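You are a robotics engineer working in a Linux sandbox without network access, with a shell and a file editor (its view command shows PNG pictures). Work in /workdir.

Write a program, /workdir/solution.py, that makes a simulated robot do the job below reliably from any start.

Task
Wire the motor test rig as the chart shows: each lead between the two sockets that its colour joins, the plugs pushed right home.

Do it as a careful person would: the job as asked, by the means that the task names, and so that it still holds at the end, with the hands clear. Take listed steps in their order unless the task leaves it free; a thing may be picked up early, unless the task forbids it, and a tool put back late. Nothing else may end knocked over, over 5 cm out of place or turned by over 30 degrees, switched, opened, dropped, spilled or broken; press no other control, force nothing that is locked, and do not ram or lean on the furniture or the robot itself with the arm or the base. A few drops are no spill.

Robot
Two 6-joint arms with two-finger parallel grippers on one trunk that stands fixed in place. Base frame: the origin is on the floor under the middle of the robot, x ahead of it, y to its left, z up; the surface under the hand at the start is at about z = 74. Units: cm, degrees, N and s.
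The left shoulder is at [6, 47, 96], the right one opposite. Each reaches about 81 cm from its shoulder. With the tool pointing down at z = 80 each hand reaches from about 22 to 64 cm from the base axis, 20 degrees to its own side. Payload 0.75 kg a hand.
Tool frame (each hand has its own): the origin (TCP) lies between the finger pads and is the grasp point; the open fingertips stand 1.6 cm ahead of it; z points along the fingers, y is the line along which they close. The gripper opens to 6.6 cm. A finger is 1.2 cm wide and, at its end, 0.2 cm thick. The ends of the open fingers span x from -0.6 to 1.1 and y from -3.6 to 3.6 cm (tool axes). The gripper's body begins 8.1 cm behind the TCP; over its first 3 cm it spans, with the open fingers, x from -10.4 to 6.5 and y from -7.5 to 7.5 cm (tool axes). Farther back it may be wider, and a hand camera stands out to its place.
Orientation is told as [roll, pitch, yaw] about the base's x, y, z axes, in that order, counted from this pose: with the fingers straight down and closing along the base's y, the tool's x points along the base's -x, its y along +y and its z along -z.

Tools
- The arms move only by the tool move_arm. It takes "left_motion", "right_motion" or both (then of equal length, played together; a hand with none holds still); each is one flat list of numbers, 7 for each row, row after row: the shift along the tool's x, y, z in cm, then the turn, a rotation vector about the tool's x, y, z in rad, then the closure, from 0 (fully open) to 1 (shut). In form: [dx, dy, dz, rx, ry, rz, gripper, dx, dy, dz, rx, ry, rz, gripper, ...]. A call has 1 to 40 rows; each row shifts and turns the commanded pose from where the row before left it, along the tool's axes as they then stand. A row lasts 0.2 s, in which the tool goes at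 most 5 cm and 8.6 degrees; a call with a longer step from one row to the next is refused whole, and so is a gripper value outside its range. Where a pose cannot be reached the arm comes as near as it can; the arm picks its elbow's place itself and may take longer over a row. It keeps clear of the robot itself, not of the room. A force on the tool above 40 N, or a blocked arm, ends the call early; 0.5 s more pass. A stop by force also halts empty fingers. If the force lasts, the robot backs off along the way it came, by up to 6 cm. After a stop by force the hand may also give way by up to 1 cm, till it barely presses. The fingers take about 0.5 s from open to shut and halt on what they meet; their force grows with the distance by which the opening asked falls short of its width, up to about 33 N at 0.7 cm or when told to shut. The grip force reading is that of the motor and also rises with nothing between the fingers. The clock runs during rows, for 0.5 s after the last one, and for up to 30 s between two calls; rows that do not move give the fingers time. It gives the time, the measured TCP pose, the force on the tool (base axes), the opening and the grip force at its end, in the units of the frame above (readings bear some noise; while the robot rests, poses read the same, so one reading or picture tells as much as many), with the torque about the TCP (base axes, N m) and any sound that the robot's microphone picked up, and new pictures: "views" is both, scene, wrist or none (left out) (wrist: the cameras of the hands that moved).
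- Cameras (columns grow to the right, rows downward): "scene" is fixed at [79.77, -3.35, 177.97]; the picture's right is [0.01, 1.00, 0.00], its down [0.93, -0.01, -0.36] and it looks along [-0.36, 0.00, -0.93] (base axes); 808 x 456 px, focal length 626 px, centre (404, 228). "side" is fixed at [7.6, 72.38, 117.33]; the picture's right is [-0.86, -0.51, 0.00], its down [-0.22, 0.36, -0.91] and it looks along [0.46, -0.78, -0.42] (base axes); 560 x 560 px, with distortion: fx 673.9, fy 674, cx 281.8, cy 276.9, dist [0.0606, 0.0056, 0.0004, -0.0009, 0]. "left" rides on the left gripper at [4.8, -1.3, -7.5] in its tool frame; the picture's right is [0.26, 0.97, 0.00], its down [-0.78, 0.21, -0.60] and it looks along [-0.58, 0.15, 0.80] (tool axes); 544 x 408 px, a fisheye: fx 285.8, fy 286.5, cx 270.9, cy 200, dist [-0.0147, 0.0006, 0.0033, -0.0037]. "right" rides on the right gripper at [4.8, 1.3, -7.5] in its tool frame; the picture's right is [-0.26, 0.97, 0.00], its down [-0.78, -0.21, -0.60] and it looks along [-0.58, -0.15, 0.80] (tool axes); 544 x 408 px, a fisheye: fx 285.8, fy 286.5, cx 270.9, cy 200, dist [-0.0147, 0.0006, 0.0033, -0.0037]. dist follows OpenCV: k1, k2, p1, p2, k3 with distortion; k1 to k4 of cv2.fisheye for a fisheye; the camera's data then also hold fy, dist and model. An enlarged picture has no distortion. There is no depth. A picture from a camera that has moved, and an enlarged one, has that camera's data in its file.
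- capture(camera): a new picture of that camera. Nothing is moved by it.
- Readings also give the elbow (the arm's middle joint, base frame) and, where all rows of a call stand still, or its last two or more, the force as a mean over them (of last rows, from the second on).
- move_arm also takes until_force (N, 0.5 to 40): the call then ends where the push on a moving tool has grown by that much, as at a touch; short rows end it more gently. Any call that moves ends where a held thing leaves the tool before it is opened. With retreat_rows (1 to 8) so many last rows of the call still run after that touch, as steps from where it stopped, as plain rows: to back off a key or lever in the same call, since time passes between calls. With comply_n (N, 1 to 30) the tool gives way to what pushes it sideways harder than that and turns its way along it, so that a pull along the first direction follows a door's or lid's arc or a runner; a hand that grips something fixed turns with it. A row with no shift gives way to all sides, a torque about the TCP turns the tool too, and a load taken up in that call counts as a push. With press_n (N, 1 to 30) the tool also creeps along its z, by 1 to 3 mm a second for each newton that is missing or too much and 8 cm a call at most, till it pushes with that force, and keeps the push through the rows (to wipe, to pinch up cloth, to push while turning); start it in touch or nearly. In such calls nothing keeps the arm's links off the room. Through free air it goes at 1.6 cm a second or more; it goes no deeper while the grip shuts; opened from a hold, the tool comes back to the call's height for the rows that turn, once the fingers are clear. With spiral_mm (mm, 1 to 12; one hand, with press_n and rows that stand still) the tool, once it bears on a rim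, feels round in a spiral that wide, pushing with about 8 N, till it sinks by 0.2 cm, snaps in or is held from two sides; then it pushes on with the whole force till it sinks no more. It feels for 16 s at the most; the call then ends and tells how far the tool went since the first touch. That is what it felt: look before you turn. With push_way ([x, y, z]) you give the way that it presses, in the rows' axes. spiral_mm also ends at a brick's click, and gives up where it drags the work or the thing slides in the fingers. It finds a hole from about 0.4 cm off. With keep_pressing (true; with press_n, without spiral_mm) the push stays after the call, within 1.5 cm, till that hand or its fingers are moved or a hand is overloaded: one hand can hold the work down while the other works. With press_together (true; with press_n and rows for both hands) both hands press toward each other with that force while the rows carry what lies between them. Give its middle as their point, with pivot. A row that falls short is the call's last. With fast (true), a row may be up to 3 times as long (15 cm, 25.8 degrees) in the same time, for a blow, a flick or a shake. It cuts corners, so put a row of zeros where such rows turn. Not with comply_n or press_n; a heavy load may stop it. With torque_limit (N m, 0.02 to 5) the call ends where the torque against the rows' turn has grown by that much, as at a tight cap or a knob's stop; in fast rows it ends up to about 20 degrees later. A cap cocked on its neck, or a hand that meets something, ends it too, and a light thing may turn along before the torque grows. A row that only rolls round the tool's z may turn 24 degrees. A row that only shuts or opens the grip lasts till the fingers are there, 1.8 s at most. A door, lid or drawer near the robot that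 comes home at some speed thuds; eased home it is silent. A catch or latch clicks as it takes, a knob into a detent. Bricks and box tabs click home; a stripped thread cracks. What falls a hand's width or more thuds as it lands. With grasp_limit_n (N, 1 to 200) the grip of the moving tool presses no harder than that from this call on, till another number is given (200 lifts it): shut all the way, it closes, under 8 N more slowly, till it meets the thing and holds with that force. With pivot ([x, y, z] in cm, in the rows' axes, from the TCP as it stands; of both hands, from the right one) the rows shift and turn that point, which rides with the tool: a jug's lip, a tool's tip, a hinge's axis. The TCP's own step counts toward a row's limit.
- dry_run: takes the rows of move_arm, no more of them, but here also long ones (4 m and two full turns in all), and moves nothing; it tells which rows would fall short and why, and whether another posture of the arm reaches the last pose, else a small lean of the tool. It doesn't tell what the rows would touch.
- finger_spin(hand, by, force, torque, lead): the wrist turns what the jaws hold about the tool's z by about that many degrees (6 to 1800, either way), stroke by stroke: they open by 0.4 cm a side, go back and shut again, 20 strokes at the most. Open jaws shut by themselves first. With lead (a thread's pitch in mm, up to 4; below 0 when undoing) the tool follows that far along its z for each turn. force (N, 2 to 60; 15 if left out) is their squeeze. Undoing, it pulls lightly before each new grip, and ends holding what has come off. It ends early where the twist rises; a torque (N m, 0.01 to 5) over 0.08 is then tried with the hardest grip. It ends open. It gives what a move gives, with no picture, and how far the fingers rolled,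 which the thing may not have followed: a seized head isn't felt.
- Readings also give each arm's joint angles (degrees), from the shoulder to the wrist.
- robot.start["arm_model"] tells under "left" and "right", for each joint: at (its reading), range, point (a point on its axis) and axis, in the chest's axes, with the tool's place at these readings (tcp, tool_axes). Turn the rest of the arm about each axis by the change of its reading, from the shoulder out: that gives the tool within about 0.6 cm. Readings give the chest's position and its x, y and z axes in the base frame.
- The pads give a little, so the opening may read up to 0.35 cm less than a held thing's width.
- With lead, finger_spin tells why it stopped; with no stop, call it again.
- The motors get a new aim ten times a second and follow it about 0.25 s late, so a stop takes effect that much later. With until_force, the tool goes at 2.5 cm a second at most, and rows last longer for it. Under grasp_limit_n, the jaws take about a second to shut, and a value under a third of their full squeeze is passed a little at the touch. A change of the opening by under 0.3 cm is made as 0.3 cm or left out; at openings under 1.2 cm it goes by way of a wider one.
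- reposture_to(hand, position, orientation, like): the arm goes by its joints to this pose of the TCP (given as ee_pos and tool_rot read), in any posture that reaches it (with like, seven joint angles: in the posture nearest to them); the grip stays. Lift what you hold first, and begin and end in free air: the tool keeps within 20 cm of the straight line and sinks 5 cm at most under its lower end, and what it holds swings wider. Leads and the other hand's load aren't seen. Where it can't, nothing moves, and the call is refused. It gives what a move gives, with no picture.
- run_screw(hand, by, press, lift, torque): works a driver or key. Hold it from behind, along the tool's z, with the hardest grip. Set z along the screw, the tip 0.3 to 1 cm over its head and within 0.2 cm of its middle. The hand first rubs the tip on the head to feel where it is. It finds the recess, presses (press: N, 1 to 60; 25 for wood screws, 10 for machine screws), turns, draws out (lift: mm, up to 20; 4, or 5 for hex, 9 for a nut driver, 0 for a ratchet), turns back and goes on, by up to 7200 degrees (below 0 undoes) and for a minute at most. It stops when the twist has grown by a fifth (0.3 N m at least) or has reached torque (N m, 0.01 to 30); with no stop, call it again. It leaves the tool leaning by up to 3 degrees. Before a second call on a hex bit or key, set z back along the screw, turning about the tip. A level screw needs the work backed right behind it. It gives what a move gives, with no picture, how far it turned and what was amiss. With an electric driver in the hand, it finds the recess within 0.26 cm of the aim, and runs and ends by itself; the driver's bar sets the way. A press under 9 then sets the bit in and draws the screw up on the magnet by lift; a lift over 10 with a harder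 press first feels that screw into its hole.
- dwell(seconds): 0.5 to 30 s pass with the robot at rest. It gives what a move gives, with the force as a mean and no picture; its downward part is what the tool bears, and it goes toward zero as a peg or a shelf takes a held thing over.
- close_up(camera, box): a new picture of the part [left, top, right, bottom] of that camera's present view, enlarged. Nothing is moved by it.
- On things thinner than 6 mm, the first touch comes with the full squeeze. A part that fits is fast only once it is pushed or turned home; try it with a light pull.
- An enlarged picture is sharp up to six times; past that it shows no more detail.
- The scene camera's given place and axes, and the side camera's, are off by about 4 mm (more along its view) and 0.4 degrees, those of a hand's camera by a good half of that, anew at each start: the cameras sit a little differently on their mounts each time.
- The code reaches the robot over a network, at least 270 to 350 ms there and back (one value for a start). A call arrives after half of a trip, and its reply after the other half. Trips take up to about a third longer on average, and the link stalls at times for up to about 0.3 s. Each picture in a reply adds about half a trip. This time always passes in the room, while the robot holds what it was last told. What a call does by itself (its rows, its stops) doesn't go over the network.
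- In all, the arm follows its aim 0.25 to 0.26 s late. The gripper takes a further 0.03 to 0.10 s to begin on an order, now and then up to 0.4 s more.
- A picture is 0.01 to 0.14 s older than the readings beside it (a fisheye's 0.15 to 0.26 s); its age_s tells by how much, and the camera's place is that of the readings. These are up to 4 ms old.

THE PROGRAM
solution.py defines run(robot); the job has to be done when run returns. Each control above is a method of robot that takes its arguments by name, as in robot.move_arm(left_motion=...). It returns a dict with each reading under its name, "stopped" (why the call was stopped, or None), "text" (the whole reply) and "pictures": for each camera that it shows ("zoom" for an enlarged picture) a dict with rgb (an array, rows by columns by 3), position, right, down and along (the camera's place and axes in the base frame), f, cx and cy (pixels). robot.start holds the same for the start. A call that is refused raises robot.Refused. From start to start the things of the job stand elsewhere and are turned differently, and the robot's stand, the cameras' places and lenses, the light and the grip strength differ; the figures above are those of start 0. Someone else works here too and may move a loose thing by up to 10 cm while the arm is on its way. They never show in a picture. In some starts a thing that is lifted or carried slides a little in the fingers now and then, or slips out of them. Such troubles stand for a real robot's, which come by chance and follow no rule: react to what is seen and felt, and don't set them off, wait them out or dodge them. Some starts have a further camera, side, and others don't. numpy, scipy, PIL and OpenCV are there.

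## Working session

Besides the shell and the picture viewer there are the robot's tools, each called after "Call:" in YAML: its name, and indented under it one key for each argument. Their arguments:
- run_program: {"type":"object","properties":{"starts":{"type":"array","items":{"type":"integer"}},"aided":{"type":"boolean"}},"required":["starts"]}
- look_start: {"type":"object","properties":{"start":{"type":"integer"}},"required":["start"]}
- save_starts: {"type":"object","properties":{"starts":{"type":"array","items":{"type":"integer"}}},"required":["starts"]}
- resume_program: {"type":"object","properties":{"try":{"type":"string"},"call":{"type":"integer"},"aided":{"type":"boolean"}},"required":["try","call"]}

Start 0 reads:
t: 0.0
left_ee_pos: [33.8, 10.05, 102.67]
left_tool_rot: [0.6, 0.5, -0.3]
left_wrist_force: [-0.3, 0.3, -0.6]
left_wrist_torque: [-0.02, 0.02, -0.03]
left_gripper_width: 6.6
left_grip_force: 0.1
left_joint angles: [53.0, 21.5, 0.0, 66.8, 0.1, 92.5, 52.7]
left_elbow: [15.9, 33.8, 121.71]
right_ee_pos: [37.95, -17.22, 97.14]
right_tool_rot: [-0.5, 0.5, 0.2]
right_wrist_force: [0.2, -0.7, 0.5]
right_wrist_torque: [0.0, 0.03, -0.01]
right_gripper_width: 6.6
right_grip_force: 0.0
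right_joint angles: [43.0, 17.1, 0.0, 84.1, 0.0, 79.6, 42.7]
right_elbow: [16.59, -37.1, 122.91]
chest position: [-0.01, 0.02, 96.01]
chest axes: [[1.0, 0.0, 0.0], [0.0, 1.0, 0.0], [0.0, 0.0, 1.0]]
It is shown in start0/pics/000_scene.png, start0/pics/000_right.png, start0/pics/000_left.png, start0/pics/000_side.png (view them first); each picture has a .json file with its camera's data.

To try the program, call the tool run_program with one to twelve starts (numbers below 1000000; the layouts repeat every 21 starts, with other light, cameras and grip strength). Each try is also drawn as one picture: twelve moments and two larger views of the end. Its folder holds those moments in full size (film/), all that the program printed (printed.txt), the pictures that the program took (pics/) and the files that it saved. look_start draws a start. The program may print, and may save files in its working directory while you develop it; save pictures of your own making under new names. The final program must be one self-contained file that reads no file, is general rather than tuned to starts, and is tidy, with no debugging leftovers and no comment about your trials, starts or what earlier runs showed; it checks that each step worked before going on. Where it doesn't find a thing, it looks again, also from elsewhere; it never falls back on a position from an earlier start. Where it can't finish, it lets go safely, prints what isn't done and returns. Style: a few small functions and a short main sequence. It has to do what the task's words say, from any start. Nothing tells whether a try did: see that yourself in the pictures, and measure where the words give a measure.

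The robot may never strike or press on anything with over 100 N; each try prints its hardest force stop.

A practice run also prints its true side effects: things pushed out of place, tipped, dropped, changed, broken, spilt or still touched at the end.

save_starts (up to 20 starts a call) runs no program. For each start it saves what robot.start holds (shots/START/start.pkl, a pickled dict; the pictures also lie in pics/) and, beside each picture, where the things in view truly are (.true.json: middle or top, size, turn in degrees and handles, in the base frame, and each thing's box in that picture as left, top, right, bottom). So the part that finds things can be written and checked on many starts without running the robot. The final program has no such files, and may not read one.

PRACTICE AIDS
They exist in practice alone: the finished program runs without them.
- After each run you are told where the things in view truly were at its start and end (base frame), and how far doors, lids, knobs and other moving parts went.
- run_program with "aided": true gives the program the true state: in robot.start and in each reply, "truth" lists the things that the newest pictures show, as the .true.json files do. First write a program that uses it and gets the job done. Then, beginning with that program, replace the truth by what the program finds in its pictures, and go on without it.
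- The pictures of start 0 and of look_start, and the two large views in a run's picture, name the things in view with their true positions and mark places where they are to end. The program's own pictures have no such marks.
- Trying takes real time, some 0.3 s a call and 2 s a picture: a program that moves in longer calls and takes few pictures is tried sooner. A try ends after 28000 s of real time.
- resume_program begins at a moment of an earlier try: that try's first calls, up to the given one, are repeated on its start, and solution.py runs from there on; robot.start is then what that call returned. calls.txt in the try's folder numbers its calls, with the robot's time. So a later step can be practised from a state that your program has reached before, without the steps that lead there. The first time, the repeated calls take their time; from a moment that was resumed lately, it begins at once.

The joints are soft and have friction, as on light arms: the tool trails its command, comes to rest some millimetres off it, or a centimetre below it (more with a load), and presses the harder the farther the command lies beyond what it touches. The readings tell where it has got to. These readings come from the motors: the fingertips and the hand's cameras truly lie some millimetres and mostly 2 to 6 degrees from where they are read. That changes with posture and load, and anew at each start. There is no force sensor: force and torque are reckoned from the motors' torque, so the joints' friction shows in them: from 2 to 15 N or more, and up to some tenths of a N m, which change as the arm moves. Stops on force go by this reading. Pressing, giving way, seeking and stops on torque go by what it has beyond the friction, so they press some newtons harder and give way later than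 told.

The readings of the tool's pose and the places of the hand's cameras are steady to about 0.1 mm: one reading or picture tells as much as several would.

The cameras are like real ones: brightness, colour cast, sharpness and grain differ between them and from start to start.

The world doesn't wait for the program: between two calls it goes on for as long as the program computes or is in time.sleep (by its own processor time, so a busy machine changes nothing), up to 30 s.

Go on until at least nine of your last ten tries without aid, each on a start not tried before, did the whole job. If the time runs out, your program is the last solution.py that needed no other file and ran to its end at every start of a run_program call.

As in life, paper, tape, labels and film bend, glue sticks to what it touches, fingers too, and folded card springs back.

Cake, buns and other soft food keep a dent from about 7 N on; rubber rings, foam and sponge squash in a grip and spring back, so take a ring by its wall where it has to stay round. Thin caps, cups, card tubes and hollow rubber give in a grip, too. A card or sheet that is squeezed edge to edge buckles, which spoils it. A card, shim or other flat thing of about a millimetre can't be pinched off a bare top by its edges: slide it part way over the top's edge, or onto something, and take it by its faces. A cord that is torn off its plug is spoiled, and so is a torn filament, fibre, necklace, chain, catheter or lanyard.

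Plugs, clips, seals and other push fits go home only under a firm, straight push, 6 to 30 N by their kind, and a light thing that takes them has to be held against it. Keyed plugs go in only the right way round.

```bash
cd /workdir; ls -laR . | head -50; cat start0/pics/*.json; nproc; free -g; python3 -c "import cv2, numpy, scipy; print(cv2.__version__, numpy.__version__, scipy.__version__)"
```

```text
.:
total 16
drwxr-xr-x  4 agent agent 4096 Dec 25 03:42 .
drwxr-xr-x 22 root  root  4096 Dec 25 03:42 ..
drwxr-xr-x  2 agent agent 4096 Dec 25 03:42 pics
drwxr-xr-x  3 agent agent 4096 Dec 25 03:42 start0

./pics:
total 8
drwxr-xr-x 2 agent agent 4096 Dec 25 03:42 .
drwxr-xr-x 4 agent agent 4096 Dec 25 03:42 ..

./start0:
total 12
drwxr-xr-x 3 agent agent 4096 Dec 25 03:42 .
drwxr-xr-x 4 agent agent 4096 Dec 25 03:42 ..
drwxr-xr-x 2 agent agent 4096 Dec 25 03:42 pics

./start0/pics:
total 1748
drwxr-xr-x 2 agent agent   4096 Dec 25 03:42 .
drwxr-xr-x 3 agent agent   4096 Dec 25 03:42 ..
-rw-r--r-- 1 agent agent    270 Jan  1  1970 000_left.json
-rw-r--r-- 1 agent agent 375945 Jan  1  1970 000_left.png
-rw-r--r-- 1 agent agent    276 Jan  1  1970 000_right.json
-rw-r--r-- 1 agent agent 298345 Jan  1  1970 000_right.png
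-rw-r--r-- 1 agent agent    192 Jan  1  1970 000_scene.json
-rw-r--r-- 1 agent agent 572605 Jan  1  1970 000_scene.png
-rw-r--r-- 1 agent agent    273 Jan  1  1970 000_side.json
-rw-r--r-- 1 agent agent 515489 Jan  1  1970 000_side.png
{"position": [29.08, 8.7, 110.2], "right": [-0.2521, 0.9676, 0.0132], "down": [0.7816, 0.1957, 0.5923], "along": [0.5705, 0.1596, -0.8057], "f": 285.8, "cx": 270.9, "cy": 200.0, "fy": 286.5, "dist": [-0.0147, 0.0006, 0.0033, -0.0037], "model": "fisheye", "age_s": 0.206}{"position": [33.28, -15.87, 104.71], "right": [0.2521, 0.9677, -0.0088], "down": [0.7819, -0.1984, 0.5911], "along": [0.5703, -0.1559, -0.8065], "f": 285.8, "cx": 270.9, "cy": 200.0, "fy": 286.5, "dist": [-0.0147, 0.0006, 0.0033, -0.0037], "model": "fisheye", "age_s": 0.203}{"position": [79.77, -3.35, 177.97], "right": [0.0061, 1.0, 0.0], "down": [0.9313, -0.0057, -0.3641], "along": [-0.3641, 0.0022, -0.9314], "f": 626.4, "cx": 404.0, "cy": 228.0, "age_s": 0.098}{"position": [7.6, 72.38, 117.33], "right": [-0.8605, -0.5095, 0.0], "down": [-0.2159, 0.3646, -0.9058], "along": [0.4615, -0.7794, -0.4238], "f": 673.9, "cx": 281.8, "cy": 276.9, "fy": 674.0, "dist": [0.0606, 0.0056, 0.0004, -0.0009, 0], "model": "radial", "age_s": 0.065}2
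               total        used        free      shared  buff/cache   available
Mem:               3           0           3           0           0           3
Swap:              0           0           0
4.12.0 2.3.5 1.16.1
```

View /workdir/start0/pics/000_scene.png

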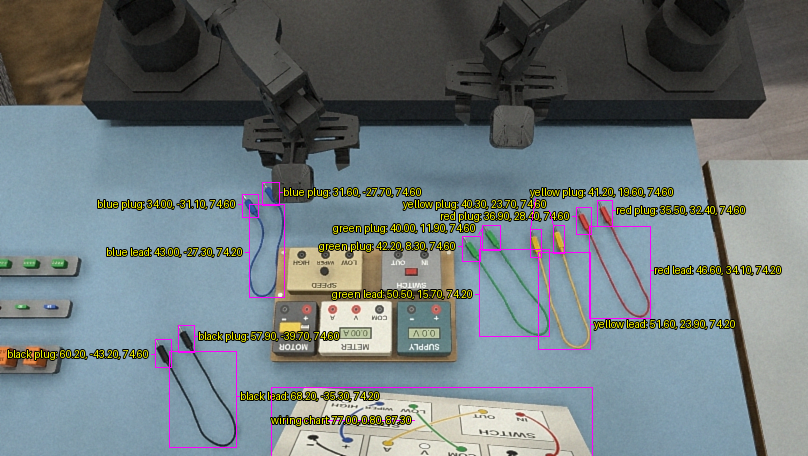

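View /workdir/start0/pics/000_right.png

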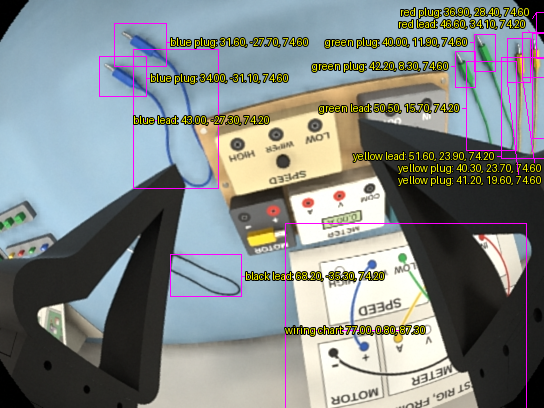

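View /workdir/start0/pics/000_left.png

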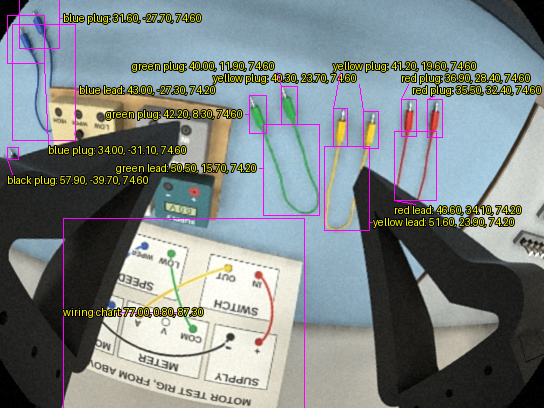

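View /workdir/start0/pics/000_side.png

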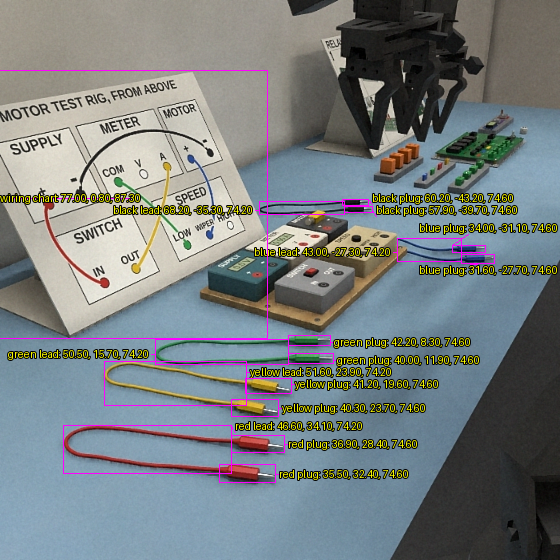

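Call:
save_starts:
  starts: [0,1,2,3,4,5,6,7,8,9,10,11,12,13,14,15,16,17,18,19]

```text
shots/0: start.pkl, pics/000_scene.true.json, pics/000_right.true.json, pics/000_left.true.json, pics/000_side.true.json
shots/1: start.pkl, pics/000_scene.true.json, pics/000_right.true.json, pics/000_left.true.json, pics/000_side.true.json
shots/2: start.pkl, pics/000_scene.true.json, pics/000_right.true.json, pics/000_left.true.json, pics/000_side.true.json
shots/3: start.pkl, pics/000_scene.true.json, pics/000_right.true.json, pics/000_left.true.json, pics/000_side.true.json
shots/4: start.pkl, pics/000_scene.true.json, pics/000_right.true.json, pics/000_left.true.json, pics/000_side.true.json
shots/5: start.pkl, pics/000_scene.true.json, pics/000_right.true.json, pics/000_left.true.json, pics/000_side.true.json
shots/6: start.pkl, pics/000_scene.true.json, pics/000_right.true.json, pics/000_left.true.json, pics/000_side.true.json
shots/7: start.pkl, pics/000_scene.true.json, pics/000_right.true.json, pics/000_left.true.json, pics/000_side.true.json
shots/8: start.pkl, pics/000_scene.true.json, pics/000_right.true.json, pics/000_left.true.json, pics/000_side.true.json
shots/9: start.pkl, pics/000_scene.true.json, pics/000_right.true.json, pics/000_left.true.json, pics/000_side.true.json
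shots/10: start.pkl, pics/000_scene.true.json, pics/000_right.true.json, pics/000_left.true.json, pics/000_side.true.json
shots/11: start.pkl, pics/000_scene.true.json, pics/000_right.true.json, pics/000_left.true.json, pics/000_side.true.json
shots/12: start.pkl, pics/000_scene.true.json, pics/000_right.true.json, pics/000_left.true.json, pics/000_side.true.json
shots/13: start.pkl, pics/000_scene.true.json, pics/000_right.true.json, pics/000_left.true.json, pics/000_side.true.json
shots/14: start.pkl, pics/000_scene.true.json, pics/000_right.true.json, pics/000_left.true.json, pics/000_side.true.json
shots/15: start.pkl, pics/000_scene.true.json, pics/000_right.true.json, pics/000_left.true.json, pics/000_side.true.json
shots/16: start.pkl, pics/000_scene.true.json, pics/000_right.true.json, pics/000_left.true.json, pics/000_side.true.json
shots/17: start.pkl, pics/000_scene.true.json, pics/000_right.true.json, pics/000_left.true.json, pics/000_side.true.json
shots/18: start.pkl, pics/000_scene.true.json, pics/000_right.true.json, pics/000_left.true.json, pics/000_side.true.json
shots/19: start.pkl, pics/000_scene.true.json, pics/000_right.true.json, pics/000_left.true.json, pics/000_side.true.json
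```

Call:
save_starts:
  starts: [20,21,22,23,24,25,26,27,28,29,30,31,32,33,34,35,36,37,38,39]

```text
shots/20: start.pkl, pics/000_scene.true.json, pics/000_right.true.json, pics/000_left.true.json, pics/000_side.true.json
shots/21: start.pkl, pics/000_scene.true.json, pics/000_right.true.json, pics/000_left.true.json, pics/000_side.true.json
shots/22: start.pkl, pics/000_scene.true.json, pics/000_right.true.json, pics/000_left.true.json, pics/000_side.true.json
shots/23: start.pkl, pics/000_scene.true.json, pics/000_right.true.json, pics/000_left.true.json, pics/000_side.true.json
shots/24: start.pkl, pics/000_scene.true.json, pics/000_right.true.json, pics/000_left.true.json, pics/000_side.true.json
shots/25: start.pkl, pics/000_scene.true.json, pics/000_right.true.json, pics/000_left.true.json, pics/000_side.true.json
shots/26: start.pkl, pics/000_scene.true.json, pics/000_right.true.json, pics/000_left.true.json, pics/000_side.true.json
shots/27: start.pkl, pics/000_scene.true.json, pics/000_right.true.json, pics/000_left.true.json, pics/000_side.true.json
shots/28: start.pkl, pics/000_scene.true.json, pics/000_right.true.json, pics/000_left.true.json, pics/000_side.true.json
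shots/29: start.pkl, pics/000_scene.true.json, pics/000_right.true.json, pics/000_left.true.json, pics/000_side.true.json
shots/30: start.pkl, pics/000_scene.true.json, pics/000_right.true.json, pics/000_left.true.json, pics/000_side.true.json
shots/31: start.pkl, pics/000_scene.true.json, pics/000_right.true.json, pics/000_left.true.json, pics/000_side.true.json
shots/32: start.pkl, pics/000_scene.true.json, pics/000_right.true.json, pics/000_left.true.json, pics/000_side.true.json
shots/33: start.pkl, pics/000_scene.true.json, pics/000_right.true.json, pics/000_left.true.json, pics/000_side.true.json
shots/34: start.pkl, pics/000_scene.true.json, pics/000_right.true.json, pics/000_left.true.json, pics/000_side.true.json
shots/35: start.pkl, pics/000_scene.true.json, pics/000_right.true.json, pics/000_left.true.json, pics/000_side.true.json
shots/36: start.pkl, pics/000_scene.true.json, pics/000_right.true.json, pics/000_left.true.json, pics/000_side.true.json
shots/37: start.pkl, pics/000_scene.true.json, pics/000_right.true.json, pics/000_left.true.json, pics/000_side.true.json
shots/38: start.pkl, pics/000_scene.true.json, pics/000_right.true.json, pics/000_left.true.json, pics/000_side.true.json
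shots/39: start.pkl, pics/000_scene.true.json, pics/000_right.true.json, pics/000_left.true.json, pics/000_side.true.json
```

```bash
cd /workdir; ls shots/0 shots/0/pics shots/1/pics; cat shots/0/pics/000_scene.true.json; echo; python3 -c "
import pickle
s=pickle.load(open('shots/0/start.pkl','rb'))
for k,v in s.items():
    if k=='pictures':
        for c,p in v.items(): print(c,{a:(b.shape if a=='rgb' else b) for a,b in p.items()})
    else: print(k,repr(v))
"; pip list 2>/dev/null
```

```text
shots/0:
pics
start.pkl

shots/0/pics:
000_left.json
000_left.png
000_left.true.json
000_right.json
000_right.png
000_right.true.json
000_scene.json
000_scene.png
000_scene.true.json
000_side.json
000_side.png
000_side.true.json

shots/1/pics:
000_left.json
000_left.png
000_left.true.json
000_right.json
000_right.png
000_right.true.json
000_scene.json
000_scene.png
000_scene.true.json
000_side.json
000_side.png
000_side.true.json
{"time_s": 0.0, "things": [{"name": "red lead", "centre": [46.6, 34.1, 74.2], "corners": [[54.1, 35.5, 74.2], [53.4, 37.6, 74.2], [37.8, 33.2, 74.6], [39.2, 29.2, 74.6]], "top_z": 74.6, "box": [589, 226, 650, 318]}, {"name": "red plug", "centre": [35.5, 32.4, 74.6], "size": [1.1, 1.1, 5.3], "yaw": -71.0, "tilt": 90, "foot_top_z": [74.0, 75.1], "box": [597, 200, 612, 226]}, {"name": "red plug", "centre": [36.9, 28.4, 74.6], "size": [1.1, 1.1, 5.3], "yaw": -71.0, "tilt": 90, "foot_top_z": [74.0, 75.1], "box": [576, 207, 591, 234]}, {"name": "yellow lead", "centre": [51.6, 23.9, 74.2], "corners": [[59.0, 23.9, 74.2], [58.5, 26.9, 74.2], [42.7, 24.2, 74.6], [43.6, 20.1, 74.6]], "top_z": 74.6, "box": [538, 252, 590, 349]}, {"name": "yellow plug", "centre": [40.3, 23.7, 74.6], "size": [1.1, 1.1, 5.3], "yaw": -78.0, "tilt": 90, "foot_top_z": [74.0, 75.1], "box":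 [553, 225, 564, 253]}, {"name": "yellow plug", "centre": [41.2, 19.6, 74.6], "size": [1.1, 1.1, 5.3], "yaw": -78.0, "tilt": 90, "foot_top_z": [74.0, 75.1], "box": [530, 229, 541, 257]}, {"name": "green lead", "centre": [50.5, 15.7, 74.2], "corners": [[57.2, 18.3, 74.2], [56.0, 20.6, 74.2], [42.1, 13.1, 74.6], [44.3, 9.5, 74.6]], "top_z": 74.6, "box": [479, 249, 549, 336]}, {"name": "green plug", "centre": [40.0, 11.9, 74.6], "size": [1.1, 1.1, 5.3], "yaw": -59.0, "tilt": 90, "foot_top_z": [74.0, 75.1], "box": [482, 225, 500, 250]}, {"name": "green plug", "centre": [42.2, 8.3, 74.6], "size": [1.1, 1.1, 5.3], "yaw": -59.0, "tilt": 90, "foot_top_z": [74.0, 75.1], "box": [462, 236, 480, 261]}, {"name": "blue lead", "centre": [43.0, -27.3, 74.2], "corners": [[50.3, -26.6, 74.2], [33.6, -26.3, 74.6], [36.0, -29.7, 74.6], [49.9, -29.1, 74.2]], "top_z": 74.6, "box": [249, 204, 284, 297]}, {"name": "blue plug", "centre": [31.6, -27.7, 74.6], "size": [1.1, 1.1, 5.3], "yaw": -55.0, "tilt": 90, "foot_top_z": [74.0, 75.1], "box": [262, 182, 279, 205]}, {"name": "blue plug", "centre": [34.0, -31.1, 74.6], "size": [1.1, 1.1, 5.3], "yaw": -55.0, "tilt": 90, "foot_top_z": [74.0, 75.1], "box": [242, 194, 258, 217]}, {"name": "black lead", "centre": [68.2, -35.3, 74.2], "corners": [[74.7, -32.3, 74.2], [73.4, -30.1, 74.2], [59.9, -38.3, 74.6], [62.3, -41.8, 74.6]], "top_z": 74.6, "box": [169, 351, 236, 447]}, {"name": "black plug", "centre": [57.9, -39.7, 74.6], "size": [1.1, 1.1, 5.3], "yaw": -56.0, "tilt": 90, "foot_top_z": [74.0, 75.1], "box": [178, 325, 194, 352]}, {"name": "black plug", "centre": [60.2, -43.2, 74.6], "size": [1.1, 1.1, 5.3], "yaw": -56.0, "tilt": 90, "foot_top_z": [74.0, 75.1], "box": [155, 339, 171, 367]}, {"name": "wiring chart", "centre": [77.0, 0.8, 87.3], "size":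 [42.0, 19.3, 26.5], "yaw": -94.0, "tilt": 0, "foot_top_z": [74.0, 100.5], "box": [271, 387, 592, 456]}]}
stopped None
text 't: 0.0\nleft_ee_pos: [33.8, 10.05, 102.67]\nleft_tool_rot: [0.6, 0.5, -0.3]\nleft_wrist_force: [-0.3, 0.3, -0.6]\nleft_wrist_torque: [-0.02, 0.02, -0.03]\nleft_gripper_width: 6.6\nleft_grip_force: 0.1\nleft_joint angles: [53.0, 21.5, 0.0, 66.8, 0.1, 92.5, 52.7]\nleft_elbow: [15.9, 33.8, 121.71]\nright_ee_pos: [37.95, -17.22, 97.14]\nright_tool_rot: [-0.5, 0.5, 0.2]\nright_wrist_force: [0.2, -0.7, 0.5]\nright_wrist_torque: [0.0, 0.03, -0.01]\nright_gripper_width: 6.6\nright_grip_force: 0.0\nright_joint angles: [43.0, 17.1, 0.0, 84.1, 0.0, 79.6, 42.7]\nright_elbow: [16.59, -37.1, 122.91]\nchest position: [-0.01, 0.02, 96.01]\nchest axes: [[1.0, 0.0, 0.0], [0.0, 1.0, 0.0], [0.0, 0.0, 1.0]]'
t 0.0
left_ee_pos [33.8, 10.05, 102.67]
left_tool_rot [0.6, 0.5, -0.3]
left_wrist_force [-0.3, 0.3, -0.6]
left_wrist_torque [-0.02, 0.02, -0.03]
left_gripper_width 6.6
left_grip_force 0.1
left_joint angles [53.0, 21.5, 0.0, 66.8, 0.1, 92.5, 52.7]
left_elbow [15.9, 33.8, 121.71]
right_ee_pos [37.95, -17.22, 97.14]
right_tool_rot [-0.5, 0.5, 0.2]
right_wrist_force [0.2, -0.7, 0.5]
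right_wrist_torque [0.0, 0.03, -0.01]
right_gripper_width 6.6
right_grip_force 0.0
right_joint angles [43.0, 17.1, 0.0, 84.1, 0.0, 79.6, 42.7]
right_elbow [16.59, -37.1, 122.91]
chest position [-0.01, 0.02, 96.01]
chest axes [[1.0, 0.0, 0.0], [0.0, 1.0, 0.0], [0.0, 0.0, 1.0]]
scene {'position': array([ 79.77,  -3.35, 177.97]), 'right': array([0.0061, 1.    , 0.    ]), 'down': array([ 0.9313, -0.0057, -0.3641]), 'along': array([-0.3641,  0.0022, -0.9314]), 'f': 626.4, 'cx': 404.0, 'cy': 228.0, 'age_s': 0.098, 'rgb': (456, 808, 3)}
right {'position': array([ 33.28, -15.87, 104.71]), 'right': array([ 0.2521,  0.9677, -0.0088]), 'down': array([ 0.7819, -0.1984,  0.5911]), 'along': array([ 0.5703, -0.1559, -0.8065]), 'f': 285.8, 'cx': 270.9, 'cy': 200.0, 'fy': 286.5, 'dist': array([-0.0147,  0.0006,  0.0033, -0.0037]), 'model': 'fisheye', 'age_s': 0.203, 'rgb': (408, 544, 3)}
left {'position': array([ 29.08,   8.7 , 110.2 ]), 'right': array([-0.2521,  0.9676,  0.0132]), 'down': array([0.7816, 0.1957, 0.5923]), 'along': array([ 0.5705,  0.1596, -0.8057]), 'f': 285.8, 'cx': 270.9, 'cy': 200.0, 'fy': 286.5, 'dist': array([-0.0147,  0.0006,  0.0033, -0.0037]), 'model': 'fisheye', 'age_s': 0.206, 'rgb': (408, 544, 3)}
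side {'position': array([  7.6 ,  72.38, 117.33]), 'right': array([-0.8605, -0.5095,  0.    ]), 'down': array([-0.2159,  0.3646, -0.9058]), 'along': array([ 0.4615, -0.7794, -0.4238]), 'f': 673.9, 'cx': 281.8, 'cy': 276.9, 'fy': 674.0, 'dist': array([ 0.0606,  0.0056,  0.0004, -0.0009,  0.    ]), 'model': 'radial', 'age_s': 0.065, 'rgb': (560, 560, 3)}
arm_model {'left': {'at': [53.0, 21.49, 0.0, 66.78, 0.1, 92.51, 52.69], 'range': [[-175.0, 175.0], [-104.0, 70.0], [0.0, 0.0], [2.0, 178.0], [-175.0, 175.0], [-105.0, 126.0], [-175.0, 175.0]], 'point': [[6.0, 47.0, -4.8], [6.0, 47.0, 0.0], [6.0, 47.0, 0.0], [15.95, 33.8, 25.73], [27.98, 17.83, 26.34], [34.0, 9.85, 26.64], [33.9, 9.96, 16.17]], 'axis': [[0.0, 0.0, -1.0], [0.7986, 0.6019, 0.0], [0.0, 0.0, 0.0], [0.7986, 0.6019, 0.0], [-0.6016, 0.7982, -0.0302], [0.7986, 0.6018, -0.0017], [0.0095, -0.0098, 0.9999]], 'slides': [False, False, False, False, False, False, False], 'tcp': [33.81, 10.05, 6.67], 'tool_axes': [[-1.0, 0.0045, 0.0088], [0.0046, 0.9999, 0.0098], [-0.0087, 0.0098, -0.9999]]}, 'right': {'at': [42.98, 17.08, 0.0, 84.1, 0.04, 79.55, 42.73], 'range': [[-175.0, 175.0], [-104.0, 70.0], [0.0, 0.0], [2.0, 178.0], [-175.0, 175.0], [-105.0, 126.0], [-175.0, 175.0]], 'point': [[6.0, -47.0, -4.8], [6.0, -47.0, 0.0], [6.0, -47.0, 0.0], [16.61, -37.11, 26.93], [30.97, -23.73, 23.05], [38.14, -17.05, 21.11], [38.04, -17.13, 10.63]], 'axis': [[0.0, 0.0, 1.0], [-0.6818, 0.7316, 0.0], [0.0, 0.0, 0.0], [-0.6818, 0.7316, 0.0], [0.7177, 0.6688, -0.194], [-0.6816, 0.7317, 0.0008], [-0.01, -0.0082, -0.9999]], 'slides': [False, False, False, False, False, False, False], 'tcp': [37.95, -17.21, 1.13], 'tool_axes': [[-1.0, -0.0034, 0.0092], [-0.0035, 1.0, -0.0082], [-0.0092, -0.0082, -0.9999]]}}
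```

```bash
cd /workdir; mkdir -p v; cat > mont.py <<'E'
import pickle,cv2,numpy as np,sys
def load(i): return pickle.load(open(f'/workdir/shots/{i}/start.pkl','rb'))
def mont(ims,n,name):
    h=max(i.shape[0] for i in ims); w=max(i.shape[1] for i in ims)
    ims=[np.pad(i,((0,h-i.shape[0]),(0,w-i.shape[1]),(0,0))) for i in ims]
    while len(ims)%n: ims.append(np.zeros_like(ims[0]))
    m=np.vstack([np.hstack(ims[i:i+n]) for i in range(0,len(ims),n)])
    cv2.imwrite(name,m[...,::-1])
if __name__=='__main__':
  for k in range(4):
    ims=[]
    for i in range(k*6,k*6+6):
        im=load(i)['pictures']['scene']['rgb'].copy()
        cv2.putText(im,str(i),(10,30),0,1,(255,255,0),2); ims.append(im)
    mont(ims,2,f'v/scene{k}.png')
E
python3 mont.py
```

```text
(no output)
```

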